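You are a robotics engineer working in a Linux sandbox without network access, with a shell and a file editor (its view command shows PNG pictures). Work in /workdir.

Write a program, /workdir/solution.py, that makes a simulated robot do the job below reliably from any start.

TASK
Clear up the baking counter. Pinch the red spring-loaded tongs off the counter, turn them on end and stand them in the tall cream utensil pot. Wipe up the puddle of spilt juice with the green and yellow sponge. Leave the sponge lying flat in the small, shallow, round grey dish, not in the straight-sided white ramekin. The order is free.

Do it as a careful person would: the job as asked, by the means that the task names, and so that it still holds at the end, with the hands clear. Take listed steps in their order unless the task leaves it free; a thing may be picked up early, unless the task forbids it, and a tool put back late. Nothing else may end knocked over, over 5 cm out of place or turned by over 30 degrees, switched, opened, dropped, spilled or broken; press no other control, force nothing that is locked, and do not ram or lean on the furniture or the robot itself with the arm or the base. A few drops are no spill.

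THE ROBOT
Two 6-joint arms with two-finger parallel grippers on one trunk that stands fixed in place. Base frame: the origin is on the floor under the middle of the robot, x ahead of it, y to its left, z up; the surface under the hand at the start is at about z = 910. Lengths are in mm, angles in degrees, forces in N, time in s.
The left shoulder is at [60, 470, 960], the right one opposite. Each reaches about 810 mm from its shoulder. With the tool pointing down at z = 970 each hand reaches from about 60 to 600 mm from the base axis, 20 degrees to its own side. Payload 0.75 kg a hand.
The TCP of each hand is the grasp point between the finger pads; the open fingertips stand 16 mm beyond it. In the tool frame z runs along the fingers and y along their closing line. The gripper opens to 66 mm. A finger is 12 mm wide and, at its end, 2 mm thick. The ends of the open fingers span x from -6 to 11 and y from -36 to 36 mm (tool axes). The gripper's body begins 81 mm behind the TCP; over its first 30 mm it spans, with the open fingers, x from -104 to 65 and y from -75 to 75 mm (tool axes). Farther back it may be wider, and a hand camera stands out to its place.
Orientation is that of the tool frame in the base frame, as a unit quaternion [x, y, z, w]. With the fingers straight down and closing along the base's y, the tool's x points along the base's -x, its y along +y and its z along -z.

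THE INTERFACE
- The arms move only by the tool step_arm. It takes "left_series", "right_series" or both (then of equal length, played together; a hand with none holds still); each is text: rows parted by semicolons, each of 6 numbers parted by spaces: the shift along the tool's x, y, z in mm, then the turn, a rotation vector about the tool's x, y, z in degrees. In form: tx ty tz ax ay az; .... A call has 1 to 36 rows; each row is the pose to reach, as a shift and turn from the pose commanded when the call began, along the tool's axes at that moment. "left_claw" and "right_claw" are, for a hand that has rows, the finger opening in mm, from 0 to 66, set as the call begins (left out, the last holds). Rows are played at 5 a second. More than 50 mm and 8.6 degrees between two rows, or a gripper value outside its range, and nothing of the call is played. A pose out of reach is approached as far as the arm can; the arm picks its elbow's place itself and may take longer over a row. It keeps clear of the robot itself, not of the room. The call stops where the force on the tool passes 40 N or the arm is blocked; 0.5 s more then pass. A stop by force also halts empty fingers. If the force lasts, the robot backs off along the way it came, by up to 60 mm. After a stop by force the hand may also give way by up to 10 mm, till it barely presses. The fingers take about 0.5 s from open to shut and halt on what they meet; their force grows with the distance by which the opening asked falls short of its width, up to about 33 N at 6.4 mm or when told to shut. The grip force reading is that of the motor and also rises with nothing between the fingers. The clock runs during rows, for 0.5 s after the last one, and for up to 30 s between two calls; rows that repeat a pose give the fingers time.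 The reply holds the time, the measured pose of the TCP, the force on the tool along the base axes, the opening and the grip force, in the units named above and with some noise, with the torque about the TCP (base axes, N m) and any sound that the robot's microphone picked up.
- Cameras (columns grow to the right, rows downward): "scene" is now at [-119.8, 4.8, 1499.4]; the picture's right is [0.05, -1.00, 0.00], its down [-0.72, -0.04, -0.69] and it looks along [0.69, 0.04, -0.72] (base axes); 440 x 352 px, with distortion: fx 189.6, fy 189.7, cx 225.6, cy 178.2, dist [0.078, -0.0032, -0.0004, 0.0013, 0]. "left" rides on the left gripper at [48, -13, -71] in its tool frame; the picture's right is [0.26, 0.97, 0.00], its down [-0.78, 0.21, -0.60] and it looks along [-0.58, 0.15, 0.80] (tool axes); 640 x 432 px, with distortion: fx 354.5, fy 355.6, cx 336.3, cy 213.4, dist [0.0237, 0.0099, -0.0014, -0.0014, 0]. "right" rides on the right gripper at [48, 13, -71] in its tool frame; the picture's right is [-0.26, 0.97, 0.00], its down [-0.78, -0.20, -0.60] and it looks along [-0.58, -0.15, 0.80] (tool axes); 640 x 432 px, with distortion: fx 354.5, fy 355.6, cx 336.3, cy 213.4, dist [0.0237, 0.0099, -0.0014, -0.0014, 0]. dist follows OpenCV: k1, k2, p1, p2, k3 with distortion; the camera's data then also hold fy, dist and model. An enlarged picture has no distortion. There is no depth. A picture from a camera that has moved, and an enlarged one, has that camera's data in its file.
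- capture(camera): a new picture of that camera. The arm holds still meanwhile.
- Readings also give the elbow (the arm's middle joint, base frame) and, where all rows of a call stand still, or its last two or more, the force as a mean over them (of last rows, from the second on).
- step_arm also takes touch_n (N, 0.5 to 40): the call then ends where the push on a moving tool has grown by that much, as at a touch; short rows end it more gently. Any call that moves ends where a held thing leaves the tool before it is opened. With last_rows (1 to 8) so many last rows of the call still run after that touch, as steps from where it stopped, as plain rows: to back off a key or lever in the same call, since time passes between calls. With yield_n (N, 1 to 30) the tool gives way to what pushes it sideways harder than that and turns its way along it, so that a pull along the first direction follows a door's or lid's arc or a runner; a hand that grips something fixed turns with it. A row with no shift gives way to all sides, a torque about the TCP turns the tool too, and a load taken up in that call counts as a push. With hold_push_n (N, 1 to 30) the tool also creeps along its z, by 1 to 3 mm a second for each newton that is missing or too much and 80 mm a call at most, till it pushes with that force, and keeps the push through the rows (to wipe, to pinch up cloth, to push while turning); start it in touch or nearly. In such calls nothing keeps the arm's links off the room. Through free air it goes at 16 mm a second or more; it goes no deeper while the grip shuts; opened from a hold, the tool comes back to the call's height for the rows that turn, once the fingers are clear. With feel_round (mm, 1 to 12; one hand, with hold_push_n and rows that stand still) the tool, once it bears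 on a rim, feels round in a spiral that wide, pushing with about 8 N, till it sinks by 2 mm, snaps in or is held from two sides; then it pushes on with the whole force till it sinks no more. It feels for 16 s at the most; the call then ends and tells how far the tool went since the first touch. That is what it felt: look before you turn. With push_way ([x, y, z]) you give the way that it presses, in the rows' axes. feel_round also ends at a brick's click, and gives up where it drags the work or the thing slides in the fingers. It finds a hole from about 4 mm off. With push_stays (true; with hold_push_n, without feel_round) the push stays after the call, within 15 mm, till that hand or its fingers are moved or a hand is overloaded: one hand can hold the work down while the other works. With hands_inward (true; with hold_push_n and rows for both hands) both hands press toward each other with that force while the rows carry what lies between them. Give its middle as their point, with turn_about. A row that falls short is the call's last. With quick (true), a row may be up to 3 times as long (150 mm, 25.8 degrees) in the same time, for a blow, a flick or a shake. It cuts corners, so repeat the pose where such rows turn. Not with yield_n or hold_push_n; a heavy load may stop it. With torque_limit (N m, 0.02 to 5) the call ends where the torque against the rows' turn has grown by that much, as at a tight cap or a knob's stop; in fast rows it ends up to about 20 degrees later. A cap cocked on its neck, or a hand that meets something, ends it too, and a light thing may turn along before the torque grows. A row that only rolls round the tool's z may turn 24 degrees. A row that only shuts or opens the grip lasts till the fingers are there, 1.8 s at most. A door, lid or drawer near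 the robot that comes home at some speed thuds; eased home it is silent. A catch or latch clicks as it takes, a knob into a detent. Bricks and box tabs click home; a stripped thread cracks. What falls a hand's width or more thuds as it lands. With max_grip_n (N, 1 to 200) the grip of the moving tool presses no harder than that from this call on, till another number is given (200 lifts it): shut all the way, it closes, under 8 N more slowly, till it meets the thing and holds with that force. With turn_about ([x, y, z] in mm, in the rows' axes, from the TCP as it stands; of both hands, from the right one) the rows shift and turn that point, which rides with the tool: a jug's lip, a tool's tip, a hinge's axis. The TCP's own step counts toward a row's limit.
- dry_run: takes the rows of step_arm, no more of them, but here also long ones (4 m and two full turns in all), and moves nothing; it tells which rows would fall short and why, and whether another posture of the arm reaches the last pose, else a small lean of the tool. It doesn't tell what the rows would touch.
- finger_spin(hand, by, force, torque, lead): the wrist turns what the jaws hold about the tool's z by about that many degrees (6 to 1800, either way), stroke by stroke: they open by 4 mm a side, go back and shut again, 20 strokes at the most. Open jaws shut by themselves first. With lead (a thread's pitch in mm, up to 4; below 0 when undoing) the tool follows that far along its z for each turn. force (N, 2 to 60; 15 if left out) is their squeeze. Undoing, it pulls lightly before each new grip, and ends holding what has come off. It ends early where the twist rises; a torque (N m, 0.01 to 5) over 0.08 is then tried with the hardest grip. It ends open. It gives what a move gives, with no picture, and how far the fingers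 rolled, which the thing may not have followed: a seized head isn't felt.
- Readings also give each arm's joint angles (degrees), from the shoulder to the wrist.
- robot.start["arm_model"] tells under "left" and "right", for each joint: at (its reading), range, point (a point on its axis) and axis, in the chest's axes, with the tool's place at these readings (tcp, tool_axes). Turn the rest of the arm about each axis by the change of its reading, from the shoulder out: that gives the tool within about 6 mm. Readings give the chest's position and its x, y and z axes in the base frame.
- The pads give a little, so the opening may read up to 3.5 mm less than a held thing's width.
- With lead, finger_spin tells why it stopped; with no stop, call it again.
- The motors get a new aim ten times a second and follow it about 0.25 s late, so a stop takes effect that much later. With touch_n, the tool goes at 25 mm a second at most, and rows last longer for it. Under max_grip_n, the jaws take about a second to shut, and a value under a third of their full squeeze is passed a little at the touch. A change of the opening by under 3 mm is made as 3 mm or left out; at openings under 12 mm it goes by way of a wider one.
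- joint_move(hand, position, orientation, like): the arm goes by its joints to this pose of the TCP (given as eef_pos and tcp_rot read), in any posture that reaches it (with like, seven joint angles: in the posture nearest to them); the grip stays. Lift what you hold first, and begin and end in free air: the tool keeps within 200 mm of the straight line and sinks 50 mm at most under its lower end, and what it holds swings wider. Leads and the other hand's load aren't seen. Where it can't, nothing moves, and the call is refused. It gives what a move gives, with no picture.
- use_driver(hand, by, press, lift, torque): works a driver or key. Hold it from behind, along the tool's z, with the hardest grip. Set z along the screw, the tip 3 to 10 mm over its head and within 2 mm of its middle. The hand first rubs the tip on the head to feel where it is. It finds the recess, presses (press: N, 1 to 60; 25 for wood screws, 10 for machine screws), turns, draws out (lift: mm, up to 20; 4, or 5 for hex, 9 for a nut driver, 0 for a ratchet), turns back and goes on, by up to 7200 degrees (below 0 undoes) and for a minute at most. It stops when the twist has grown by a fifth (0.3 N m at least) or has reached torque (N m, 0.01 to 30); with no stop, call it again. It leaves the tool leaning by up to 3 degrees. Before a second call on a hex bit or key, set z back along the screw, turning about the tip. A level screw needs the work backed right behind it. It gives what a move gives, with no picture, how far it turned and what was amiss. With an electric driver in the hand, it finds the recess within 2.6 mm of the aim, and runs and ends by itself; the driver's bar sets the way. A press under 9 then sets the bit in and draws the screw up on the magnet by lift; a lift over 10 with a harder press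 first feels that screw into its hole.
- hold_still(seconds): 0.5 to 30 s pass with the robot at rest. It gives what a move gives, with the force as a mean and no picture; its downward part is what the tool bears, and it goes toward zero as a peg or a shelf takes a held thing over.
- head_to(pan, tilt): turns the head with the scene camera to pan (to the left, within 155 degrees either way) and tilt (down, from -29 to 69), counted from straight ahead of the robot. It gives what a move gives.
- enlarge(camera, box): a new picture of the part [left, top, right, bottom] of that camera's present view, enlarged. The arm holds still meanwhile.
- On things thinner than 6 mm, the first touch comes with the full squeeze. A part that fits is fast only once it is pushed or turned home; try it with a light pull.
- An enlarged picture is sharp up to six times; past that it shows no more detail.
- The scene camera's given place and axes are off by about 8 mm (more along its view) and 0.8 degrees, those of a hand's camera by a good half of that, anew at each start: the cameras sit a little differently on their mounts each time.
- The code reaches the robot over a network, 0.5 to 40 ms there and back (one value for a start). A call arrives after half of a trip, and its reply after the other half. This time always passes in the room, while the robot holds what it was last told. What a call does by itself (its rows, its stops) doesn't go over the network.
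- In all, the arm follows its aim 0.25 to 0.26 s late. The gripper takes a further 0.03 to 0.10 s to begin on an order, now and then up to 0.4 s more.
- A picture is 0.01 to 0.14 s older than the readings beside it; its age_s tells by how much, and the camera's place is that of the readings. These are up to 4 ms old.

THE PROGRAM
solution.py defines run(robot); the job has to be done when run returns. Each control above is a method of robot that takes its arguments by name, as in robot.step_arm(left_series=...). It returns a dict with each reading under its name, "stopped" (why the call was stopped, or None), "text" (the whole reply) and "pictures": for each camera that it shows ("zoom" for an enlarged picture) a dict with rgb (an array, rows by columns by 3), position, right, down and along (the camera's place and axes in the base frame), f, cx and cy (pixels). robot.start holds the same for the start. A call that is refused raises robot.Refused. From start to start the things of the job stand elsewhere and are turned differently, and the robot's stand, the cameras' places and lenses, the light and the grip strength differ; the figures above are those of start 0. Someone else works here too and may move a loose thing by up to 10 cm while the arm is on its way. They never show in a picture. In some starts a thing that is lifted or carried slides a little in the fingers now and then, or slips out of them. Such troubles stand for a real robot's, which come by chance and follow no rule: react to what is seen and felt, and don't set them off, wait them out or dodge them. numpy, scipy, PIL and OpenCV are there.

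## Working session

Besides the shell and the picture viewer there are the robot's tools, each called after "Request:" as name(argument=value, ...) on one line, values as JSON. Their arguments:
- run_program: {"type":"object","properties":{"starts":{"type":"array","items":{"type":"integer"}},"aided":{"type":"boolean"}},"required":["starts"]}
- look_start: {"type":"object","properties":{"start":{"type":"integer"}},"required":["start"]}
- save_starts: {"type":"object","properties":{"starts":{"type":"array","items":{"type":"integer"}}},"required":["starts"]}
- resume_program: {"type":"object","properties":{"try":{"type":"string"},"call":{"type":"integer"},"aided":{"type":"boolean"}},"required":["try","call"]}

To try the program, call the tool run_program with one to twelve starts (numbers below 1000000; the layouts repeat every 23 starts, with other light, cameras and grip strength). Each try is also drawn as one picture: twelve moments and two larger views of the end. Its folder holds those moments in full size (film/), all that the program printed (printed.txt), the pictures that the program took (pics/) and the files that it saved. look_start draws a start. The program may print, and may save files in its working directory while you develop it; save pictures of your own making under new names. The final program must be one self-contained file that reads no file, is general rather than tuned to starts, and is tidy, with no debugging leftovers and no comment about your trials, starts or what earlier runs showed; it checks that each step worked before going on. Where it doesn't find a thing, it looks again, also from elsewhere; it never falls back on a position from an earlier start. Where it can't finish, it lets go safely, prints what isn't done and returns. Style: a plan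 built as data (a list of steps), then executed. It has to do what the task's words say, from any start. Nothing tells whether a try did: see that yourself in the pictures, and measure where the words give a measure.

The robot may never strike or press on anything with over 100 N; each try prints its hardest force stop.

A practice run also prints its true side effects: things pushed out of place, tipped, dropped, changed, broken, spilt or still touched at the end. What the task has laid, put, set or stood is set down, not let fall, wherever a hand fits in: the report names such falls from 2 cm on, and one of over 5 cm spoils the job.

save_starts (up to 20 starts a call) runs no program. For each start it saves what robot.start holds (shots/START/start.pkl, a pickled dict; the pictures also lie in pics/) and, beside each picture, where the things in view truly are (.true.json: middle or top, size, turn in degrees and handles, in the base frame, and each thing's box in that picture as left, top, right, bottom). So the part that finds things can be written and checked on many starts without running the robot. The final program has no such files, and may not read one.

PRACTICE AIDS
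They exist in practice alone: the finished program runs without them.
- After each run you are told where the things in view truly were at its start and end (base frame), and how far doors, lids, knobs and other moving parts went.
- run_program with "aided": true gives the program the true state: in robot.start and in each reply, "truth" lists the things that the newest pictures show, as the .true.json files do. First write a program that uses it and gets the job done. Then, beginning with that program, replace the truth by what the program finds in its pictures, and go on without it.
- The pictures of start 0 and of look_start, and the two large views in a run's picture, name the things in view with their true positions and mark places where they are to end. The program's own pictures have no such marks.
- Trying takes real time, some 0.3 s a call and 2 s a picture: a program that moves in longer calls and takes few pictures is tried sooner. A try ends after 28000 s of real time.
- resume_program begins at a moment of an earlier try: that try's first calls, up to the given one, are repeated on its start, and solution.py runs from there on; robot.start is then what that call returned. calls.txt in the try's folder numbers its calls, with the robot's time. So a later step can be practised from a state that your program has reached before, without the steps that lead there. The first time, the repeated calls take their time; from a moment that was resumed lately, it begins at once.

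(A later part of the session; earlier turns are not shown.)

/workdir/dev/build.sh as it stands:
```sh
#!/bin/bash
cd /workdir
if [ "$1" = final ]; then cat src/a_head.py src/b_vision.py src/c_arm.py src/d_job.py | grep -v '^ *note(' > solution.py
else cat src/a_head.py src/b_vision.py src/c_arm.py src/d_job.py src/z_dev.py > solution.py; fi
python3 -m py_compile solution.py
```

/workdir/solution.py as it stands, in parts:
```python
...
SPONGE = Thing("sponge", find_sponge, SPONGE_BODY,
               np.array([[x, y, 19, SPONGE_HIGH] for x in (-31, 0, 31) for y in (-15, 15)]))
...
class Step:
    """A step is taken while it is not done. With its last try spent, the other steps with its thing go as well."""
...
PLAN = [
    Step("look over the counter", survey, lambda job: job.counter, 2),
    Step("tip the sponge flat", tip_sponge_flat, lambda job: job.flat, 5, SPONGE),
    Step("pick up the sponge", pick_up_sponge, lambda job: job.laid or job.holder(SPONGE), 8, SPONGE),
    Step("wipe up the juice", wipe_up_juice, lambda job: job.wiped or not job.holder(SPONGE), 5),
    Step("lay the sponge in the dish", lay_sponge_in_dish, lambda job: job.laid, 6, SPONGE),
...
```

Request:
run_program(starts=[100,101,102,103,104,105,106,107,108,109,110,111])

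```text
start 100: the program ran to its end; ended at 134 s after 103 calls; force stops 0; side effects: none; picture: runs/047_start100/film.png
truly, at the start (base frame, mm): tongs middle [402.0, 304.0, 925.0], turned -178.0 degrees; utensil pot middle [460.0, 80.0, 975.0], turned 99.0 degrees; sponge middle [507.0, -166.0, 926.0]; soap dish middle [452.0, -285.0, 926.0], turned -92.0 degrees; egg steamer lid middle [476.0, -630.0, 1024.0], turned to -0.0 degrees (shut 0.0, open 95.0); egg steamer switch middle [377.0, -618.0, 937.0], turned to 0.0 degrees (shut 0.0, open 16.0); egg steamer middle [481.0, -630.0, 949.0], turned -90.0 degrees; orange half middle [625.0, -425.0, 931.0], turned -90.0 degrees; stand mixer beater middle [710.0, 450.0, 1041.0], turned to 0.0 degrees (shut 0.0, open 180.0); mixer bowl middle [710.0, 432.0, 1026.0], turned -90.0 degrees; orange half middle [645.0, -345.0, 931.0], turned -90.0 degrees; flat plate middle [655.0, -390.0, 912.0], turned -90.0 degrees; juice glass middle [680.0, -560.0, 953.0], turned -90.0 degrees
truly, at the end (base frame, mm): tongs middle [445.0, 79.0, 1049.0], turned -102.0 degrees; utensil pot middle [460.0, 80.0, 975.0], turned 99.0 degrees; sponge middle [450.0, -288.0, 958.0]; soap dish middle [452.0, -285.0, 926.0], turned -92.0 degrees; egg steamer switch middle [377.0, -618.0, 937.0], turned to 0.0 degrees (shut 0.0, open 16.0); egg steamer lid middle [476.0, -630.0, 1024.0], turned to -0.0 degrees (shut 0.0, open 95.0); egg steamer middle [481.0, -630.0, 949.0], turned -90.0 degrees; orange half middle [625.0, -425.0, 931.0], turned -90.0 degrees; orange half middle [645.0, -345.0, 931.0], turned -90.0 degrees; stand mixer beater middle [710.0, 450.0, 1041.0], turned to 0.0 degrees (shut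 0.0, open 180.0); egg middle [618.0, -212.0, 934.0], turned -176.0 degrees; mixer bowl middle [710.0, 432.0, 1026.0], turned -90.0 degrees; flat plate middle [655.0, -390.0, 912.0], turned -90.0 degrees
truly, parts that move: egg steamer lid turns from 0 (shut) to 95 (open) degrees: -0 at the start, -0 to -0 on the way, -0 at the end; egg steamer switch turns from 0 (shut) to 16 (open) degrees: 0 at the start, 0 to 0 on the way, 0 at the end; stand mixer beater turns from 0 (shut) to 180 (open) degrees: 0 at the start, 0 to 0 on the way, 0 at the end; scone ring drawer slides from 0 (shut) to 359 (open) mm: 0 at the start, 0 to 0 on the way, 0 at the end; tea towel drawer slides from 0 (shut) to 359 (open) mm: 0 at the start, 0 to 0 on the way, 0 at the end; utensil drawer slides from 0 (shut) to 359 (open) mm: 0 at the start, 0 to 0 on the way, 0 at the end; stand mixer head turns from 0 (shut) to 50 (open) degrees: -0 at the start, -0 to -0 on the way, -0 at the end
The counter is cleared.

start 101: the program ran to its end; ended at 136 s after 106 calls; force stops 0; side effects: none; picture: runs/047_start101/film.png
truly, at the start (base frame, mm): tongs middle [312.0, 183.0, 925.0], turned -144.0 degrees; utensil pot middle [376.0, 14.0, 975.0], turned -89.0 degrees; sponge middle [439.0, -106.0, 926.0]; soap dish middle [384.0, -257.0, 926.0], turned -84.0 degrees; egg steamer lid middle [426.0, -630.0, 1024.0], turned to -0.0 degrees (shut 0.0, open 95.0); egg steamer switch middle [327.0, -618.0, 937.0], turned to 0.0 degrees (shut 0.0, open 16.0); egg steamer middle [431.0, -630.0, 949.0], turned -90.0 degrees; orange half middle [575.0, -425.0, 931.0], turned -90.0 degrees; stand mixer beater middle [660.0, 450.0, 1041.0], turned to 0.0 degrees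 (shut 0.0, open 180.0); mixer bowl middle [660.0, 432.0, 1026.0], turned -90.0 degrees; orange half middle [595.0, -345.0, 931.0], turned -90.0 degrees; flat plate middle [605.0, -390.0, 912.0], turned -90.0 degrees; juice glass middle [630.0, -560.0, 953.0], turned -90.0 degrees; orange half middle [650.0, -400.0, 931.0], turned -90.0 degrees; egg middle [568.0, -212.0, 934.0], turned -176.0 degrees; stand mixer head middle [741.0, 450.0, 1196.0], turned to -0.0 degrees (shut 0.0, open 50.0)
truly, at the end (base frame, mm): tongs middle [365.0, 11.0, 1049.0], turned 132.0 degrees; utensil pot middle [376.0, 14.0, 975.0], turned -89.0 degrees; sponge middle [384.0, -255.0, 958.0]; soap dish middle [384.0, -257.0, 926.0], turned -84.0 degrees; egg steamer lid middle [426.0, -630.0, 1024.0], turned to -0.0 degrees (shut 0.0, open 95.0); egg steamer switch middle [327.0, -618.0, 937.0], turned to 0.0 degrees (shut 0.0, open 16.0); egg steamer middle [431.0, -630.0, 949.0], turned -90.0 degrees; orange half middle [575.0, -425.0, 931.0], turned -90.0 degrees; orange half middle [595.0, -345.0, 931.0], turned -90.0 degrees; stand mixer beater middle [660.0, 450.0, 1041.0], turned to 0.0 degrees (shut 0.0, open 180.0); flat plate middle [605.0, -390.0, 912.0], turned -90.0 degrees; mixer bowl middle [660.0, 432.0, 1026.0], turned -90.0 degrees; egg middle [568.0, -212.0, 934.0], turned -176.0 degrees; juice glass middle [630.0, -560.0, 953.0], turned -90.0 degrees; orange half middle [650.0, -400.0, 931.0], turned -90.0 degrees; kitchen scale tare button middle [544.0, 115.0, 929.0], slid to -0.0 (shut 0.0, open 2.0)
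truly, parts that move: egg steamer lid turns from 0 (shut) to 95 (open) degrees: -0 at the start, -0 to -0 on the way, -0 at the end; egg steamer switch turns from 0 (shut) to 16 (open) degrees: 0 at the start, 0 to 0 on the way, 0 at the end; stand mixer beater turns from 0 (shut) to 180 (open) degrees: 0 at the start, 0 to 0 on the way, 0 at the end; stand mixer head turns from 0 (shut) to 50 (open) degrees: -0 at the start, -0 to -0 on the way, -0 at the end; kitchen scale tare button slides from 0 (shut) to 2 (open) mm: -0 at the start, -0 to -0 on the way, -0 at the end; scone ring drawer slides from 0 (shut) to 359 (open) mm: 0 at the start, 0 to 0 on the way, 0 at the end; utensil drawer slides from 0 (shut) to 359 (open) mm: 0 at the start, 0 to 0 on the way, 0 at the end
The counter is cleared.

start 102: the program ran to its end; ended at 160 s after 124 calls; force stops 0; side effects: none; picture: runs/047_start102/film.png
truly, at the start (base frame, mm): tongs middle [492.0, 370.0, 925.0], turned 4.0 degrees; utensil pot middle [482.0, 44.0, 975.0], turned 16.0 degrees; sponge middle [549.0, -139.0, 926.0]; soap dish middle [450.0, -395.0, 926.0], turned -128.0 degrees; egg steamer switch middle [427.0, -618.0, 937.0], turned to 0.0 degrees (shut 0.0, open 16.0); egg steamer lid middle [526.0, -630.0, 1024.0], turned to -0.0 degrees (shut 0.0, open 95.0); egg steamer middle [531.0, -630.0, 949.0], turned -90.0 degrees; orange half middle [675.0, -425.0, 931.0], turned -90.0 degrees
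truly, at the end (base frame, mm): tongs middle [473.0, 44.0, 1049.0], turned -149.0 degrees; utensil pot middle [483.0, 44.0, 975.0], turned 16.0 degrees; sponge middle [457.0, -392.0, 958.0]; soap dish middle [450.0, -395.0, 926.0], turned -128.0 degrees; egg steamer switch middle [427.0, -618.0, 937.0], turned to 0.0 degrees (shut 0.0, open 16.0); egg steamer lid middle [526.0, -630.0, 1024.0], turned to -0.0 degrees (shut 0.0, open 95.0); egg steamer middle [531.0, -630.0, 949.0], turned -90.0 degrees
truly, parts that move: egg steamer switch turns from 0 (shut) to 16 (open) degrees: 0 at the start, 0 to 0 on the way, 0 at the end; egg steamer lid turns from 0 (shut) to 95 (open) degrees: -0 at the start, -0 to -0 on the way, -0 at the end; scone ring drawer slides from 0 (shut) to 359 (open) mm: 0 at the start, 0 to 0 on the way, 0 at the end; tea towel drawer slides from 0 (shut) to 359 (open) mm: 0 at the start, 0 to 0 on the way, 0 at the end; sandwich press plate turns from 0 (shut) to 100 (open) degrees: -0 at the start, -0 to -0 on the way, -0 at the end; utensil drawer slides from 0 (shut) to 359 (open) mm: 0 at the start, 0 to 0 on the way, 0 at the end; stand mixer beater turns from 0 (shut) to 180 (open) degrees: 0 at the start, 0 to 0 on the way, 0 at the end; stand mixer head turns from 0 (shut) to 50 (open) degrees: -0 at the start, -0 to -0 on the way, -0 at the end
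Could not lay the sponge in the dish: the sponge does not lie flat in the dish.
The counter is cleared.

start 103: the program ran to its end; ended at 466 s after 348 calls; force stops 0; side effects: none; picture: runs/047_start103/film.png
truly, at the start (base frame, mm): tongs middle [342.0, 331.0, 925.0], turned -81.0 degrees; utensil pot middle [430.0, 5.0, 975.0], turned 82.0 degrees; sponge middle [406.0, -222.0, 926.0]; soap dish middle [373.0, -324.0, 926.0], turned -106.0 degrees; egg steamer lid middle [426.0, -630.0, 1024.0], turned to -0.0 degrees (shut 0.0, open 95.0); egg steamer switch middle [327.0, -618.0, 937.0], turned to 0.0 degrees (shut 0.0, open 16.0); egg steamer middle [431.0, -630.0, 949.0], turned -90.0 degrees; orange half middle [575.0, -425.0, 931.0], turned -90.0 degrees; stand mixer beater middle [660.0, 450.0, 1041.0], turned to 0.0 degrees (shut 0.0, open 180.0); mixer bowl middle [660.0, 432.0, 1026.0], turned -90.0 degrees; orange half middle [595.0, -345.0, 931.0], turned -90.0 degrees; flat plate middle [605.0, -390.0, 912.0], turned -90.0 degrees; juice glass middle [630.0, -560.0, 953.0], turned -90.0 degrees; orange half middle [650.0, -400.0, 931.0], turned -90.0 degrees; egg middle [568.0, -212.0, 934.0], turned -176.0 degrees; stand mixer head middle [741.0, 450.0, 1196.0], turned to -0.0 degrees (shut 0.0, open 50.0)
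truly, at the end (base frame, mm): tongs middle [410.0, 3.0, 1049.0], turned -108.0 degrees; utensil pot middle [430.0, 5.0, 975.0], turned 82.0 degrees; sponge middle [298.0, -155.0, 957.0]; soap dish middle [364.0, -316.0, 926.0], turned -101.0 degrees; egg steamer lid middle [426.0, -630.0, 1024.0], turned to -0.0 degrees (shut 0.0, open 95.0); egg steamer switch middle [327.0, -618.0, 937.0], turned to 0.0 degrees (shut 0.0, open 16.0); egg steamer middle [431.0, -630.0, 949.0], turned -90.0 degrees; orange half middle [575.0, -425.0, 931.0], turned -90.0 degrees; orange half middle [595.0, -345.0, 931.0], turned -90.0 degrees; stand mixer beater middle [660.0, 450.0, 1041.0], turned to 0.0 degrees (shut 0.0, open 180.0); mixer bowl middle [660.0, 432.0, 1026.0], turned -90.0 degrees; flat plate middle [605.0, -390.0, 912.0], turned -90.0 degrees; egg middle [568.0, -212.0, 934.0], turned -176.0 degrees; orange half middle [650.0, -400.0, 931.0], turned -90.0 degrees; juice glass middle [630.0, -560.0, 953.0], turned -90.0 degrees; kitchen scale tare button middle [544.0, 115.0, 929.0], slid to -0.0 (shut 0.0, open 2.0)
truly, parts that move: egg steamer lid turns from 0 (shut) to 95 (open) degrees: -0 at the start, -0 to -0 on the way, -0 at the end; egg steamer switch turns from 0 (shut) to 16 (open) degrees: 0 at the start, 0 to 0 on the way, 0 at the end; stand mixer beater turns from 0 (shut) to 180 (open) degrees: 0 at the start, 0 to 0 on the way, 0 at the end; stand mixer head turns from 0 (shut) to 50 (open) degrees: -0 at the start, -0 to -0 on the way, -0 at the end; scone ring drawer slides from 0 (shut) to 359 (open) mm: 0 at the start, 0 to 0 on the way, 0 at the end; utensil drawer slides from 0 (shut) to 359 (open) mm: 0 at the start, 0 to 0 on the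 way, 0 at the end; kitchen scale tare button slides from 0 (shut) to 2 (open) mm: -0 at the start, -0 to -0 on the way, -0 at the end
Could not lay the sponge in the dish: the sponge does not lie flat in the dish.
Could not pick up the sponge: the fingers do not have the sponge.
Could not pick up the sponge: the sponge is nowhere to be seen.
Could not tip the sponge flat: the sponge is nowhere to be seen.
Could not pick up the sponge: the sponge is nowhere to be seen.
Could not pick up the sponge: the sponge is nowhere to be seen.
Could not tip the sponge flat: the sponge is nowhere to be seen.
Not done: lay the sponge in the dish.

start 104: the program ran to its end; ended at 127 s after 106 calls; force stops 0; side effects: none; picture: runs/047_start104/film.png
truly, at the start (base frame, mm): tongs middle [310.0, 276.0, 924.0], turned 41.0 degrees; utensil pot middle [343.0, -12.0, 975.0], turned -3.0 degrees; sponge middle [470.0, -151.0, 926.0]; soap dish middle [446.0, -268.0, 926.0], turned -174.0 degrees; egg steamer lid middle [426.0, -630.0, 1024.0], turned to -0.0 degrees (shut 0.0, open 95.0); egg steamer switch middle [327.0, -618.0, 937.0], turned to 0.0 degrees (shut 0.0, open 16.0); egg steamer middle [431.0, -630.0, 949.0], turned -90.0 degrees; orange half middle [575.0, -425.0, 931.0], turned -90.0 degrees; stand mixer beater middle [660.0, 450.0, 1041.0], turned to 0.0 degrees (shut 0.0, open 180.0); mixer bowl middle [660.0, 432.0, 1026.0], turned -90.0 degrees; orange half middle [595.0, -345.0, 931.0], turned -90.0 degrees; flat plate middle [605.0, -390.0, 912.0], turned -90.0 degrees; juice glass middle [630.0, -560.0, 953.0], turned -90.0 degrees; orange half middle [650.0, -400.0, 931.0], turned -90.0 degrees; egg middle [568.0,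 -212.0, 934.0], turned -176.0 degrees; stand mixer head middle [741.0, 450.0, 1196.0], turned to -0.0 degrees (shut 0.0, open 50.0)
truly, at the end (base frame, mm): tongs middle [332.0, -14.0, 1049.0], turned -177.0 degrees; utensil pot middle [343.0, -12.0, 975.0], turned -3.0 degrees; sponge middle [449.0, -268.0, 958.0]; soap dish middle [446.0, -268.0, 926.0], turned -174.0 degrees; egg steamer switch middle [327.0, -618.0, 937.0], turned to 0.0 degrees (shut 0.0, open 16.0); egg steamer lid middle [426.0, -630.0, 1024.0], turned to -0.0 degrees (shut 0.0, open 95.0); egg steamer middle [431.0, -630.0, 949.0], turned -90.0 degrees; orange half middle [575.0, -425.0, 931.0], turned -90.0 degrees; orange half middle [595.0, -345.0, 931.0], turned -90.0 degrees; flat plate middle [605.0, -390.0, 912.0], turned -90.0 degrees; egg middle [569.0, -211.0, 934.0], turned -176.0 degrees; stand mixer beater middle [660.0, 450.0, 1041.0], turned to 0.0 degrees (shut 0.0, open 180.0); mixer bowl middle [660.0, 432.0, 1026.0], turned -90.0 degrees; orange half middle [650.0, -400.0, 931.0], turned -90.0 degrees; scone ring drawer middle [457.0, -290.0, 755.0], slid to 0.0 (shut 0.0, open 359.0); egg middle [568.0, -154.0, 934.0], turned 147.0 degrees
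truly, parts that move: egg steamer lid turns from 0 (shut) to 95 (open) degrees: -0 at the start, -0 to -0 on the way, -0 at the end; egg steamer switch turns from 0 (shut) to 16 (open) degrees: 0 at the start, 0 to 0 on the way, 0 at the end; stand mixer beater turns from 0 (shut) to 180 (open) degrees: 0 at the start, 0 to 0 on the way, 0 at the end; stand mixer head turns from 0 (shut) to 50 (open) degrees: -0 at the start, -0 to -0 on the way, -0 at the end; scone ring drawer slides from 0 (shut) to 359 (open) mm: 0 at the start, 0 to 0 on the way, 0 at the end; kitchen scale tare button slides from 0 (shut) to 2 (open) mm: -0 at the start, -0 to -0 on the way, -0 at the end; utensil drawer slides from 0 (shut) to 359 (open) mm: 0 at the start, 0 to 0 on the way, 0 at the end
The counter is cleared.

start 105: the program ran to its end; ended at 127 s after 103 calls; force stops 0; side effects: none; picture: runs/047_start105/film.png
truly, at the start (base frame, mm): tongs middle [465.0, 302.0, 925.0], turned 113.0 degrees; utensil pot middle [463.0, -14.0, 975.0], turned -82.0 degrees; sponge middle [550.0, -197.0, 926.0]; soap dish middle [410.0, -344.0, 926.0], turned 129.0 degrees; egg steamer switch middle [427.0, -668.0, 937.0], turned to 0.0 degrees (shut 0.0, open 16.0); egg steamer lid middle [526.0, -680.0, 1024.0], turned to -0.0 degrees (shut 0.0, open 95.0); egg steamer middle [531.0, -680.0, 949.0], turned -90.0 degrees; orange half middle [675.0, -475.0, 931.0], turned -90.0 degrees
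truly, at the end (base frame, mm): tongs middle [443.0, -14.0, 1049.0], turned 117.0 degrees; utensil pot middle [463.0, -14.0, 975.0], turned -82.0 degrees; sponge middle [410.0, -343.0, 958.0]; soap dish middle [410.0, -344.0, 926.0], turned 129.0 degrees; egg steamer switch middle [427.0, -668.0, 937.0], turned to 0.0 degrees (shut 0.0, open 16.0); egg steamer lid middle [526.0, -680.0, 1024.0], turned to -0.0 degrees (shut 0.0, open 95.0); egg steamer middle [531.0, -680.0, 949.0], turned -90.0 degrees
truly, parts that move: egg steamer switch turns from 0 (shut) to 16 (open) degrees: 0 at the start, 0 to 0 on the way, 0 at the end; egg steamer lid turns from 0 (shut) to 95 (open) degrees: -0 at the start, -0 to -0 on the way, -0 at the end; scone ring drawer slides from 0 (shut) to 359 (open) mm: 0 at the start, 0 to 0 on the way, 0 at the end; kitchen scale tare button slides from 0 (shut) to 2 (open) mm: -0 at the start, -0 to -0 on the way, -0 at the end; tea towel drawer slides from 0 (shut) to 359 (open) mm: 0 at the start, 0 to 0 on the way, 0 at the end; utensil drawer slides from 0 (shut) to 359 (open) mm: 0 at the start, 0 to 0 on the way, 0 at the end; stand mixer beater turns from 0 (shut) to 180 (open) degrees: 0 at the start, 0 to 0 on the way, 0 at the end; stand mixer head turns from 0 (shut) to 50 (open) degrees: -0 at the start, -0 to -0 on the way, -0 at the end
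The counter is cleared.

start 106: the program ran to its end; ended at 125 s after 101 calls; force stops 0; side effects: none; picture: runs/047_start106/film.png
truly, at the start (base frame, mm): tongs middle [385.0, 236.0, 925.0], turned 97.0 degrees; utensil pot middle [408.0, -45.0, 975.0], turned 5.0 degrees; sponge middle [471.0, -189.0, 926.0]; soap dish middle [395.0, -329.0, 926.0], turned -70.0 degrees; stand mixer beater middle [660.0, 400.0, 1041.0], turned to 0.0 degrees (shut 0.0, open 180.0); mixer bowl middle [660.0, 382.0, 1026.0], turned -90.0 degrees; egg middle [568.0, -262.0, 934.0], turned -176.0 degrees; egg middle [567.0, -205.0, 934.0], turned 147.0 degrees; lard tub middle [650.0, 610.0, 928.0], turned -90.0 degrees; egg dish middle [585.0, -231.0, 921.0], turned -90.0 degrees; stand mixer head middle [741.0, 400.0, 1196.0], turned to -0.0 degrees (shut 0.0, open 50.0)
truly, at the end (base frame, mm): tongs middle [399.0, -45.0, 1049.0], turned -166.0 degrees; utensil pot middle [408.0, -45.0, 975.0], turned 5.0 degrees; sponge middle [396.0, -329.0, 958.0]; soap dish middle [395.0, -329.0, 926.0], turned -70.0 degrees; egg steamer lid middle [426.0, -680.0, 1024.0], turned to -0.0 degrees (shut 0.0, open 95.0); egg steamer switch middle [327.0, -668.0, 937.0], turned to 0.0 degrees (shut 0.0, open 16.0); orange half middle [575.0, -475.0, 931.0], turned -90.0 degrees; egg steamer middle [431.0, -680.0, 949.0], turned -90.0 degrees; orange half middle [595.0, -395.0, 931.0], turned -90.0 degrees; egg middle [568.0, -262.0, 934.0], turned -176.0 degrees; stand mixer beater middle [660.0, 400.0, 1041.0], turned to 0.0 degrees (shut 0.0, open 180.0); mixer bowl middle [660.0, 382.0, 1026.0], turned -90.0 degrees; flat plate middle [605.0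, -440.0, 912.0], turned -90.0 degrees; egg middle [567.0, -205.0, 934.0], turned 147.0 degrees; egg dish middle [585.0, -231.0, 921.0], turned -90.0 degrees; egg middle [618.0, -265.0, 934.0], turned 158.0 degrees
truly, parts that move: stand mixer beater turns from 0 (shut) to 180 (open) degrees: 0 at the start, 0 to 0 on the way, 0 at the end; stand mixer head turns from 0 (shut) to 50 (open) degrees: -0 at the start, -0 to -0 on the way, -0 at the end; scone ring drawer slides from 0 (shut) to 359 (open) mm: 0 at the start, 0 to 0 on the way, 0 at the end; kitchen scale tare button slides from 0 (shut) to 2 (open) mm: -0 at the start, -0 to -0 on the way, -0 at the end; tea towel drawer slides from 0 (shut) to 359 (open) mm: 0 at the start, 0 to 0 on the way, 0 at the end; egg steamer switch turns from 0 (shut) to 16 (open) degrees: 0 at the start, 0 to 0 on the way, 0 at the end; egg steamer lid turns from 0 (shut) to 95 (open) degrees: -0 at the start, -0 to -0 on the way, -0 at the end; utensil drawer slides from 0 (shut) to 359 (open) mm: 0 at the start, 0 to 0 on the way, 0 at the end
The counter is cleared.

start 107: the program ran to its end; ended at 132 s after 110 calls; force stops 0; side effects: none; picture: runs/047_start107/film.png
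truly, at the start (base frame, mm): tongs middle [386.0, 321.0, 925.0], turned 128.0 degrees; utensil pot middle [348.0, 105.0, 975.0], turned 70.0 degrees; sponge middle [452.0, -125.0, 926.0]; soap dish middle [448.0, -339.0, 926.0], turned -164.0 degrees; egg steamer lid middle [426.0, -580.0, 1024.0], turned to -0.0 degrees (shut 0.0, open 95.0); egg steamer switch middle [327.0, -568.0, 937.0], turned to 0.0 degrees (shut 0.0, open 16.0); egg steamer middle [431.0, -580.0, 949.0], turned -90.0 degrees; orange half middle [575.0, -375.0, 931.0], turned -90.0 degrees; stand mixer beater middle [660.0, 500.0, 1041.0], turned to 0.0 degrees (shut 0.0, open 180.0); mixer bowl middle [660.0, 482.0, 1026.0], turned -90.0 degrees; juice glass middle [630.0, -510.0, 953.0], turned -90.0 degrees; flat plate middle [605.0, -340.0, 912.0], turned -90.0 degrees; orange half middle [595.0, -295.0, 931.0], turned -90.0 degrees; orange half middle [650.0, -350.0, 931.0], turned -90.0 degrees; stand mixer head middle [741.0, 500.0, 1196.0], turned to -0.0 degrees (shut 0.0, open 50.0)
truly, at the end (base frame, mm): tongs middle [326.0, 137.0, 1049.0], turned -65.0 degrees; utensil pot middle [348.0, 105.0, 975.0], turned 70.0 degrees; sponge middle [403.0, -422.0, 958.0]; soap dish middle [405.0, -427.0, 926.0], turned -163.0 degrees; egg steamer lid middle [426.0, -580.0, 1024.0], turned to -0.0 degrees (shut 0.0, open 95.0); egg steamer switch middle [327.0, -568.0, 937.0], turned to 0.0 degrees (shut 0.0, open 16.0); egg steamer middle [431.0, -580.0, 949.0], turned -90.0 degrees; orange half middle [575.0, -375.0, 931.0], turned -90.0 degrees; orange half middle [595.0, -295.0, 931.0], turned -90.0 degrees; flat plate middle [605.0, -340.0, 912.0], turned -90.0 degrees; kitchen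 scale tare button middle [544.0, 165.0, 929.0], slid to -0.0 (shut 0.0, open 2.0); stand mixer beater middle [660.0, 500.0, 1041.0], turned to 0.0 degrees (shut 0.0, open 180.0); mixer bowl middle [660.0, 482.0, 1026.0], turned -90.0 degrees; juice glass middle [630.0, -510.0, 953.0], turned -90.0 degrees; utensil drawer middle [457.0, 320.0, 755.0], slid to 0.0 (shut 0.0, open 359.0); orange half middle [650.0, -350.0, 931.0], turned -90.0 degrees
truly, parts that move: egg steamer lid turns from 0 (shut) to 95 (open) degrees: -0 at the start, -0 to -0 on the way, -0 at the end; egg steamer switch turns from 0 (shut) to 16 (open) degrees: 0 at the start, 0 to 0 on the way, 0 at the end; stand mixer beater turns from 0 (shut) to 180 (open) degrees: 0 at the start, 0 to 0 on the way, 0 at the end; stand mixer head turns from 0 (shut) to 50 (open) degrees: -0 at the start, -0 to -0 on the way, -0 at the end; scone ring drawer slides from 0 (shut) to 359 (open) mm: 0 at the start, 0 to 0 on the way, 0 at the end; kitchen scale tare button slides from 0 (shut) to 2 (open) mm: -0 at the start, -0 to -0 on the way, -0 at the end; utensil drawer slides from 0 (shut) to 359 (open) mm: 0 at the start, 0 to 0 on the way, 0 at the end
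The counter is cleared.

start 108: the program ran to its end; ended at 127 s after 101 calls; force stops 0; side effects: none; picture: runs/047_start108/film.png
truly, at the start (base frame, mm): tongs middle [371.0, 273.0, 925.0], turned -21.0 degrees; utensil pot middle [377.0, 97.0, 975.0], turned -69.0 degrees; sponge middle [450.0, -70.0, 926.0]; soap dish middle [307.0, -319.0, 926.0], turned 45.0 degrees; egg steamer lid middle [426.0, -580.0, 1024.0], turned to -0.0 degrees (shut 0.0, open 95.0); egg steamer switch middle [327.0, -568.0, 937.0], turned to 0.0 degrees (shut 0.0, open 16.0); egg steamer middle [431.0, -580.0, 949.0], turned -90.0 degrees; orange half middle [575.0, -375.0, 931.0], turned -90.0 degrees; stand mixer beater middle [660.0, 500.0, 1041.0], turned to 0.0 degrees (shut 0.0, open 180.0); mixer bowl middle [660.0, 482.0, 1026.0], turned -90.0 degrees; juice glass middle [630.0, -510.0, 953.0], turned -90.0 degrees; flat plate middle [605.0, -340.0, 912.0], turned -90.0 degrees; orange half middle [595.0, -295.0, 931.0], turned -90.0 degrees; orange half middle [650.0, -350.0, 931.0], turned -90.0 degrees; stand mixer head middle [741.0, 500.0, 1196.0], turned to -0.0 degrees (shut 0.0, open 50.0)
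truly, at the end (base frame, mm): tongs middle [369.0, 93.0, 1049.0], turned 163.0 degrees; utensil pot middle [377.0, 97.0, 975.0], turned -69.0 degrees; sponge middle [304.0, -313.0, 958.0]; soap dish middle [307.0, -319.0, 926.0], turned 45.0 degrees; egg steamer lid middle [426.0, -580.0, 1024.0], turned to -0.0 degrees (shut 0.0, open 95.0); egg steamer switch middle [327.0, -568.0, 937.0], turned to 0.0 degrees (shut 0.0, open 16.0); egg steamer middle [431.0, -580.0, 949.0], turned -90.0 degrees; orange half middle [575.0, -375.0, 931.0], turned -90.0 degrees; orange half middle [595.0, -295.0, 931.0], turned -90.0 degrees; kitchen scale tare button middle [544.0, 165.0, 929.0], slid to -0.0 (shut 0.0, open 2.0); flat plate middle [605.0, -340.0, 912.0], turned -90.0 degrees; stand mixer beater middle [660.0, 500.0, 1041.0], turned to 0.0 degrees (shut 0.0, open 180.0); mixer bowl middle [660.0, 482.0, 1026.0], turned -90.0 degrees; egg middle [568.0, -162.0, 934.0], turned -176.0 degrees; utensil drawer middle [457.0, 320.0, 755.0], slid to 0.0 (shut 0.0, open 359.0); juice glass middle [630.0, -510.0, 953.0], turned -90.0 degrees
truly, parts that move: egg steamer lid turns from 0 (shut) to 95 (open) degrees: -0 at the start, -0 to -0 on the way, -0 at the end; egg steamer switch turns from 0 (shut) to 16 (open) degrees: 0 at the start, 0 to 0 on the way, 0 at the end; stand mixer beater turns from 0 (shut) to 180 (open) degrees: 0 at the start, 0 to 0 on the way, 0 at the end; stand mixer head turns from 0 (shut) to 50 (open) degrees: -0 at the start, -0 to -0 on the way, -0 at the end; scone ring drawer slides from 0 (shut) to 359 (open) mm: 0 at the start, 0 to 0 on the way, 0 at the end; kitchen scale tare button slides from 0 (shut) to 2 (open) mm: -0 at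 the start, -0 to -0 on the way, -0 at the end; utensil drawer slides from 0 (shut) to 359 (open) mm: 0 at the start, 0 to 0 on the way, 0 at the end
The counter is cleared.

start 109: the program ran to its end; ended at 132 s after 102 calls; force stops 0; side effects: none; picture: runs/047_start109/film.png
truly, at the start (base frame, mm): tongs middle [353.0, 172.0, 925.0], turned 88.0 degrees; utensil pot middle [449.0, -34.0, 975.0], turned 178.0 degrees; sponge middle [494.0, -198.0, 926.0]; soap dish middle [420.0, -434.0, 926.0], turned 62.0 degrees; egg steamer lid middle [476.0, -680.0, 1024.0], turned to -0.0 degrees (shut 0.0, open 95.0); egg steamer switch middle [377.0, -668.0, 937.0], turned to 0.0 degrees (shut 0.0, open 16.0); egg steamer middle [481.0, -680.0, 949.0], turned -90.0 degrees; orange half middle [625.0, -475.0, 931.0], turned -90.0 degrees; orange half middle [645.0, -395.0, 931.0], turned -90.0 degrees; stand mixer beater middle [710.0, 400.0, 1041.0], turned to 0.0 degrees (shut 0.0, open 180.0); flat plate middle [655.0, -440.0, 912.0], turned -90.0 degrees; mixer bowl middle [710.0, 382.0, 1026.0], turned -90.0 degrees; egg middle [618.0, -262.0, 934.0], turned -176.0 degrees
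truly, at the end (base frame, mm): tongs middle [436.0, -41.0, 1049.0], turned -63.0 degrees; utensil pot middle [453.0, -35.0, 975.0], turned 175.0 degrees; sponge middle [423.0, -431.0, 958.0]; soap dish middle [420.0, -434.0, 926.0], turned 62.0 degrees; egg steamer switch middle [377.0, -668.0, 937.0], turned to 0.0 degrees (shut 0.0, open 16.0); egg steamer lid middle [476.0, -680.0, 1024.0], turned to -0.0 degrees (shut 0.0, open 95.0); egg steamer middle [481.0, -680.0, 949.0], turned -90.0 degrees; orange half middle [625.0, -475.0, 931.0], turned -90.0 degrees; egg middle [618.0, -262.0, 934.0], turned -176.0 degrees; orange half middle [645.0, -395.0, 931.0], turned -90.0 degrees; stand mixer beater middle [710.0, 400.0, 1041.0], turned to 0.0 degrees (shut 0.0, open 180.0); flat plate middle [655.0, -440.0, 912.0], turned -90.0 degrees; egg middle [617.0, -205.0, 934.0], turned 147.0 degrees; mixer bowl middle [710.0, 382.0, 1026.0], turned -90.0 degrees
truly, parts that move: egg steamer lid turns from 0 (shut) to 95 (open) degrees: -0 at the start, -0 to -0 on the way, -0 at the end; egg steamer switch turns from 0 (shut) to 16 (open) degrees: 0 at the start, 0 to 0 on the way, 0 at the end; stand mixer beater turns from 0 (shut) to 180 (open) degrees: 0 at the start, 0 to 0 on the way, 0 at the end; scone ring drawer slides from 0 (shut) to 359 (open) mm: 0 at the start, 0 to 0 on the way, 0 at the end; kitchen scale tare button slides from 0 (shut) to 2 (open) mm: -0 at the start, -0 to -0 on the way, -0 at the end; tea towel drawer slides from 0 (shut) to 359 (open) mm: 0 at the start, 0 to 0 on the way, 0 at the end; utensil drawer slides from 0 (shut) to 359 (open) mm: 0 at the start, 0 to 0 on the way, 0 at the end
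The counter is cleared.

start 110: the program ran to its end; ended at 129 s after 101 calls; force stops 0; side effects: none; picture: runs/047_start110/film.png
truly, at the start (base frame, mm): tongs middle [372.0, 312.0, 925.0], turned 34.0 degrees; utensil pot middle [398.0, 69.0, 975.0], turned -14.0 degrees; sponge middle [476.0, -167.0, 926.0]; soap dish middle [382.0, -276.0, 926.0], turned -176.0 degrees; egg steamer lid middle [476.0, -580.0, 1024.0], turned to -0.0 degrees (shut 0.0, open 95.0); egg steamer switch middle [377.0, -568.0, 937.0], turned to 0.0 degrees (shut 0.0, open 16.0); egg steamer middle [481.0, -580.0, 949.0], turned -90.0 degrees; orange half middle [625.0, -375.0, 931.0], turned -90.0 degrees; stand mixer beater middle [710.0, 500.0, 1041.0], turned to 0.0 degrees (shut 0.0, open 180.0); mixer bowl middle [710.0, 482.0, 1026.0], turned -90.0 degrees; juice glass middle [680.0, -510.0, 953.0], turned -90.0 degrees; orange half middle [645.0, -295.0, 931.0], turned -90.0 degrees; flat plate middle [655.0, -340.0, 912.0], turned -90.0 degrees
truly, at the end (base frame, mm): tongs middle [388.0, 66.0, 1049.0], turned -168.0 degrees; utensil pot middle [398.0, 69.0, 975.0], turned -14.0 degrees; sponge middle [379.0, -273.0, 958.0]; soap dish middle [382.0, -276.0, 926.0], turned -176.0 degrees; egg steamer switch middle [377.0, -568.0, 937.0], turned to 0.0 degrees (shut 0.0, open 16.0); egg steamer lid middle [476.0, -580.0, 1024.0], turned to -0.0 degrees (shut 0.0, open 95.0); egg steamer middle [481.0, -580.0, 949.0], turned -90.0 degrees; orange half middle [625.0, -375.0, 931.0], turned -90.0 degrees; orange half middle [645.0, -295.0, 931.0], turned -90.0 degrees; kitchen scale tare button middle [594.0, 165.0, 929.0], slid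 to -0.0 (shut 0.0, open 2.0)
truly, parts that move: egg steamer lid turns from 0 (shut) to 95 (open) degrees: -0 at the start, -0 to -0 on the way, -0 at the end; egg steamer switch turns from 0 (shut) to 16 (open) degrees: 0 at the start, 0 to 0 on the way, 0 at the end; stand mixer beater turns from 0 (shut) to 180 (open) degrees: 0 at the start, 0 to 0 on the way, 0 at the end; scone ring drawer slides from 0 (shut) to 359 (open) mm: 0 at the start, 0 to 0 on the way, 0 at the end; tea towel drawer slides from 0 (shut) to 359 (open) mm: 0 at the start, 0 to 0 on the way, 0 at the end; kitchen scale tare button slides from 0 (shut) to 2 (open) mm: -0 at the start, -0 to -0 on the way, -0 at the end; utensil drawer slides from 0 (shut) to 359 (open) mm: 0 at the start, 0 to 0 on the way, 0 at the end
The counter is cleared.

start 111: the program ran to its end; ended at 131 s after 105 calls; force stops 0; side effects: none; picture: runs/047_start111/film.png
truly, at the start (base frame, mm): tongs middle [265.0, 361.0, 925.0], turned -79.0 degrees; utensil pot middle [395.0, 90.0, 975.0], turned 122.0 degrees; sponge middle [467.0, -89.0, 926.0]; soap dish middle [290.0, -241.0, 926.0], turned -101.0 degrees; egg steamer lid middle [426.0, -580.0, 1024.0], turned to -0.0 degrees (shut 0.0, open 95.0); egg steamer switch middle [327.0, -568.0, 937.0], turned to 0.0 degrees (shut 0.0, open 16.0); egg steamer middle [431.0, -580.0, 949.0], turned -90.0 degrees; orange half middle [575.0, -375.0, 931.0], turned -90.0 degrees; stand mixer beater middle [660.0, 500.0, 1041.0], turned to 0.0 degrees (shut 0.0, open 180.0); mixer bowl middle [660.0, 482.0, 1026.0], turned -90.0 degrees; juice glass middle [630.0, -510.0, 953.0], turned -90.0 degrees; flat plate middle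 [605.0, -340.0, 912.0], turned -90.0 degrees; orange half middle [595.0, -295.0, 931.0], turned -90.0 degrees; orange half middle [650.0, -350.0, 931.0], turned -90.0 degrees; stand mixer head middle [741.0, 500.0, 1196.0], turned to -0.0 degrees (shut 0.0, open 50.0)
truly, at the end (base frame, mm): tongs middle [377.0, 86.0, 1049.0], turned -69.0 degrees; utensil pot middle [395.0, 90.0, 975.0], turned 122.0 degrees; sponge middle [294.0, -242.0, 958.0]; soap dish middle [290.0, -241.0, 926.0], turned -101.0 degrees; egg steamer lid middle [426.0, -580.0, 1024.0], turned to -0.0 degrees (shut 0.0, open 95.0); egg steamer switch middle [327.0, -568.0, 937.0], turned to 0.0 degrees (shut 0.0, open 16.0); egg steamer middle [431.0, -580.0, 949.0], turned -90.0 degrees; orange half middle [575.0, -375.0, 931.0], turned -90.0 degrees; orange half middle [595.0, -295.0, 931.0], turned -90.0 degrees; stand mixer beater middle [660.0, 500.0, 1041.0], turned to 0.0 degrees (shut 0.0, open 180.0); flat plate middle [605.0, -340.0, 912.0], turned -90.0 degrees; mixer bowl middle [660.0, 482.0, 1026.0], turned -90.0 degrees; juice glass middle [630.0, -510.0, 953.0], turned -90.0 degrees; egg middle [568.0, -162.0, 934.0], turned -176.0 degrees; orange half middle [650.0, -350.0, 931.0], turned -90.0 degrees; utensil drawer middle [457.0, 320.0, 755.0], slid to 0.0 (shut 0.0, open 359.0)
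truly, parts that move: egg steamer lid turns from 0 (shut) to 95 (open) degrees: -0 at the start, -0 to -0 on the way, -0 at the end; egg steamer switch turns from 0 (shut) to 16 (open) degrees: 0 at the start, 0 to 0 on the way, 0 at the end; stand mixer beater turns from 0 (shut) to 180 (open) degrees: 0 at the start, 0 to 0 on the way, 0 at the end; stand mixer head turns from 0 (shut) to 50 (open) degrees: -0 at the start, -0 to -0 on the way, -0 at the end; scone ring drawer slides from 0 (shut) to 359 (open) mm: 0 at the start, 0 to 0 on the way, 0 at the end; utensil drawer slides from 0 (shut) to 359 (open) mm: 0 at the start, 0 to 0 on the way, 0 at the end
The counter is cleared.
```

```bash
cd /workdir && cp solution.py dev/solution_047.py && rm -rf dev/src_backup_5 && cp -r src dev/src_backup_5 && ls runs/047_start103/pics | grep png | tr '\n' ' ' | cut -c1-1500; echo; sed -n 48,100p runs/047_start103/calls.txt | cut -c1-60 | tr '\n' '|'
```

```text
000_left.png 000_right.png 000_scene.png 002_scene.png 003_zoom.png 004_zoom.png 005_zoom.png 006_zoom.png 007_zoom.png 010_right.png 012_right.png 022_zoom.png 023_zoom.png 039_zoom.png 040_zoom.png 041_zoom.png 057_zoom.png 058_zoom.png 061_zoom.png 071_right.png 074_zoom.png 075_zoom.png 076_zoom.png 077_zoom.png 078_zoom.png 079_zoom.png 080_zoom.png 082_right.png 085_right.png 086_zoom.png 089_right.png 091_right.png 093_zoom.png 094_zoom.png 095_zoom.png 099_left.png 102_left.png 109_zoom.png 126_zoom.png 134_zoom.png 136_zoom.png 137_zoom.png 138_zoom.png 139_zoom.png 140_zoom.png 143_right.png 145_right.png 146_zoom.png 148_zoom.png 150_right.png 151_zoom.png 154_right.png 155_zoom.png 166_zoom.png 167_zoom.png 168_zoom.png 169_zoom.png 170_zoom.png 172_right.png 175_right.png 178_left.png 180_left.png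 183_zoom.png 184_zoom.png 185_zoom.png 186_zoom.png 187_zoom.png 188_zoom.png 190_right.png 192_right.png 195_right.png 205_zoom.png 207_zoom.png 208_zoom.png 209_zoom.png 210_zoom.png 212_right.png 214_right.png 218_left.png 220_left.png 222_zoom.png 223_zoom.png 224_zoom.png 225_zoom.png 226_zoom.png 227_zoom.png 229_right.png 232_right.png 234_right.png 244_zoom.png 246_zoom.png 247_zoom.png 248_zoom.png 249_zoom.png 251_right.png 254_right.png 255_zoom.png 257_zoom.png 258_zoom.png 259_zoom.png 260_zoom.png 262_right.png 264_right.png 267_left.png 270_left.png 272_zoom.png 273_zoom.png 274_zoom.png 275_zoom.png 276_zoom.png 277_zoom.png 279_right.png 281_right.png 2

48 59.4 s enlarge|49 59.4 s enlarge|50 62.2 s step_arm|51 62.2 s enlarge|52 63.2 s step_arm|53 64.3 s step_arm|54 65.6 s step_arm|55 66.7 s step_arm|56 69.4 s step_arm|57 70.7 s step_arm|58 72.6 s step_arm|59 73.9 s step_arm|60 74.0 s capture|61 80.4 s step_arm|62 80.4 s enlarge|63 80.5 s enlarge|64 80.5 s enlarge|65 80.5 s enlarge|66 80.5 s enlarge|67 80.6 s enlarge|68 80.7 s enlarge|69 83.9 s step_arm|70 83.9 s capture|71 90.3 s step_arm|72 90.3 s capture|73 91.8 s enlarge|74 97.0 s step_arm|75 97.0 s capture|76 99.2 s step_arm|77 99.2 s capture|78 101.5 s step_arm|79 101.5 s enlarge|80 101.7 s enlarge|81 101.7 s enlarge|82 104.7 s step_arm|83 108.4 s step_arm|84 108.5 s capture|85 111.4 s step_arm|86 111.4 s capture|87 114.5 s step_arm|88 116.6 s step_arm|89 118.3 s step_arm|90 126.1 s step_arm|91 126.1 s enlarge|92 127.4 s step_arm|93 128.3 s step_arm|94 129.2 s step_arm|95 130.4 s step_arm|96 131.5 s step_arm|97 133.0 s step_arm|98 134.5 s step_arm|99 135.8 s step_arm|100 136.9 s step_arm|
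```

View /workdir/runs/047_start103/film.png

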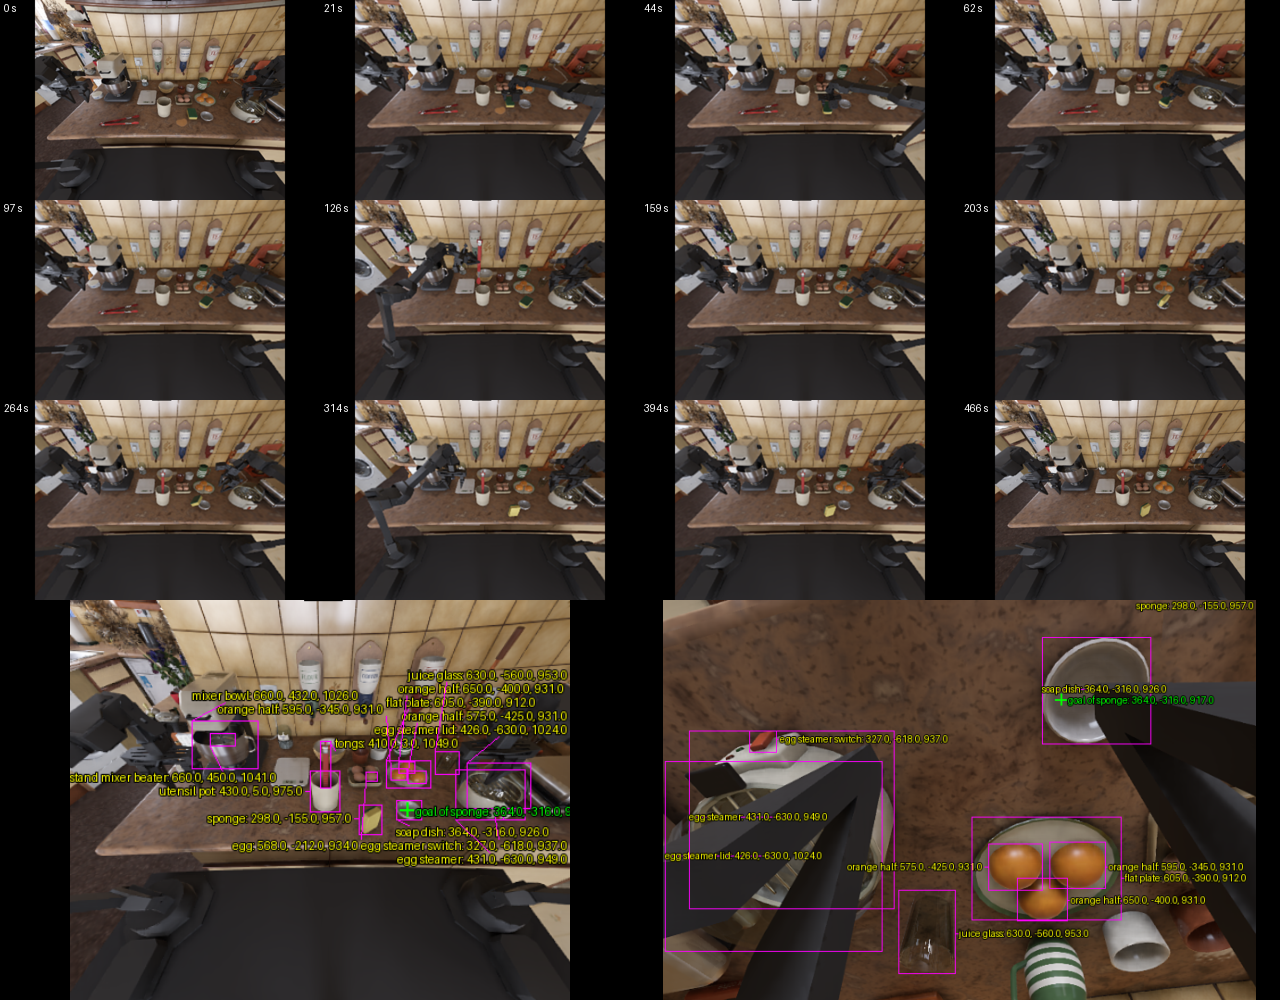

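```bash
cd /workdir && bash dev/build.sh && cat >> solution.py <<'EOF'

PLAN[1] = Step("tip the sponge flat", tip_sponge_flat, lambda job: job.flat, 2, SPONGE)
EOF
python3 - <<'EOF'
import cv2, numpy as np
ims=[]
for r,names in (('047_start103',['071_right','075_zoom','082_right','085_right','086_zoom','136_zoom']),):
    for n in names:
        im=cv2.imread(f'/workdir/runs/{r}/pics/{n}.png'); ims.append(cv2.resize(im,(480,360)))
cv2.imwrite('/workdir/view/a.png', np.vstack([np.hstack(ims[:3]), np.hstack(ims[3:])]))
EOF
```

```text
(no output)
```

Request:
run_program(starts=[102,103], aided=true)

```text
start 102: the program ran to its end; ended at 186 s after 140 calls; force stops 0; side effects: none; picture: runs/048_start102/film.png
truly, at the start (base frame, mm): tongs middle [492.0, 370.0, 925.0], turned 4.0 degrees; utensil pot middle [482.0, 44.0, 975.0], turned 16.0 degrees; sponge middle [549.0, -139.0, 926.0]; soap dish middle [450.0, -395.0, 926.0], turned -128.0 degrees; egg steamer switch middle [427.0, -618.0, 937.0], turned to 0.0 degrees (shut 0.0, open 16.0); egg steamer lid middle [526.0, -630.0, 1024.0], turned to -0.0 degrees (shut 0.0, open 95.0); egg steamer middle [531.0, -630.0, 949.0], turned -90.0 degrees; orange half middle [675.0, -425.0, 931.0], turned -90.0 degrees
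truly, at the end (base frame, mm): tongs middle [472.0, 43.0, 1049.0], turned -159.0 degrees; utensil pot middle [482.0, 44.0, 975.0], turned 16.0 degrees; sponge middle [450.0, -395.0, 958.0]; soap dish middle [450.0, -395.0, 926.0], turned -128.0 degrees; egg steamer switch middle [427.0, -618.0, 937.0], turned to 0.0 degrees (shut 0.0, open 16.0); egg steamer lid middle [526.0, -630.0, 1024.0], turned to -0.0 degrees (shut 0.0, open 95.0); egg steamer middle [531.0, -630.0, 949.0], turned -90.0 degrees
truly, parts that move: egg steamer switch turns from 0 (shut) to 16 (open) degrees: 0 at the start, 0 to 0 on the way, 0 at the end; egg steamer lid turns from 0 (shut) to 95 (open) degrees: -0 at the start, -0 to -0 on the way, -0 at the end; scone ring drawer slides from 0 (shut) to 359 (open) mm: 0 at the start, 0 to 0 on the way, 0 at the end; tea towel drawer slides from 0 (shut) to 359 (open) mm: 0 at the start, 0 to 0 on the way, 0 at the end; utensil drawer slides from 0 (shut) to 359 (open) mm: 0 at the start, 0 to 0 on the way, 0 at the end; stand mixer beater turns from 0 (shut) to 180 (open) degrees: 0 at the start, 0 to 0 on the way, 0 at the end; stand mixer head turns from 0 (shut) to 50 (open) degrees: -0 at the start, -0 to -0 on the way, -0 at the end

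start 103: the program ran to its end; ended at 162 s after 125 calls; force stops 0; side effects: none; picture: runs/048_start103/film.png
truly, at the start (base frame, mm): tongs middle [342.0, 331.0, 925.0], turned -81.0 degrees; utensil pot middle [430.0, 5.0, 975.0], turned 82.0 degrees; sponge middle [406.0, -222.0, 926.0]; soap dish middle [373.0, -324.0, 926.0], turned -106.0 degrees; egg steamer lid middle [426.0, -630.0, 1024.0], turned to -0.0 degrees (shut 0.0, open 95.0); egg steamer switch middle [327.0, -618.0, 937.0], turned to 0.0 degrees (shut 0.0, open 16.0); egg steamer middle [431.0, -630.0, 949.0], turned -90.0 degrees; orange half middle [575.0, -425.0, 931.0], turned -90.0 degrees; stand mixer beater middle [660.0, 450.0, 1041.0], turned to 0.0 degrees (shut 0.0, open 180.0); mixer bowl middle [660.0, 432.0, 1026.0], turned -90.0 degrees; orange half middle [595.0, -345.0, 931.0], turned -90.0 degrees; flat plate middle [605.0, -390.0, 912.0], turned -90.0 degrees; juice glass middle [630.0, -560.0, 953.0], turned -90.0 degrees; orange half middle [650.0, -400.0, 931.0], turned -90.0 degrees; egg middle [568.0, -212.0, 934.0], turned -176.0 degrees; stand mixer head middle [741.0, 450.0, 1196.0], turned to -0.0 degrees (shut 0.0, open 50.0)
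truly, at the end (base frame, mm): tongs middle [417.0, 4.0, 1049.0], turned -123.0 degrees; utensil pot middle [430.0, 5.0, 975.0], turned 82.0 degrees; sponge middle [376.0, -324.0, 958.0]; soap dish middle [373.0, -324.0, 926.0], turned -106.0 degrees; egg steamer lid middle [426.0, -630.0, 1024.0], turned to -0.0 degrees (shut 0.0, open 95.0); egg steamer switch middle [327.0, -618.0, 937.0], turned to 0.0 degrees (shut 0.0, open 16.0); egg steamer middle [431.0, -630.0, 949.0], turned -90.0 degrees; orange half middle [575.0, -425.0, 931.0], turned -90.0 degrees; orange half middle [595.0, -345.0, 931.0], turned -90.0 degrees; stand mixer beater middle [660.0, 450.0, 1041.0], turned to 0.0 degrees (shut 0.0, open 180.0); mixer bowl middle [660.0, 432.0, 1026.0], turned -90.0 degrees; flat plate middle [605.0, -390.0, 912.0], turned -90.0 degrees; egg middle [568.0, -212.0, 934.0], turned -176.0 degrees; orange half middle [650.0, -400.0, 931.0], turned -90.0 degrees; juice glass middle [630.0, -560.0, 953.0], turned -90.0 degrees; egg middle [567.0, -155.0, 934.0], turned 147.0 degrees
truly, parts that move: egg steamer lid turns from 0 (shut) to 95 (open) degrees: -0 at the start, -0 to -0 on the way, -0 at the end; egg steamer switch turns from 0 (shut) to 16 (open) degrees: 0 at the start, 0 to 0 on the way, 0 at the end; stand mixer beater turns from 0 (shut) to 180 (open) degrees: 0 at the start, 0 to 0 on the way, 0 at the end; stand mixer head turns from 0 (shut) to 50 (open) degrees: -0 at the start, -0 to -0 on the way, -0 at the end; scone ring drawer slides from 0 (shut) to 359 (open) mm: 0 at the start, 0 to 0 on the way, 0 at the end; utensil drawer slides from 0 (shut) to 359 (open) mm: 0 at the start, 0 to 0 on the way, 0 at the end; kitchen scale tare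 button slides from 0 (shut) to 2 (open) mm: -0 at the start, -0 to -0 on the way, -0 at the end
```

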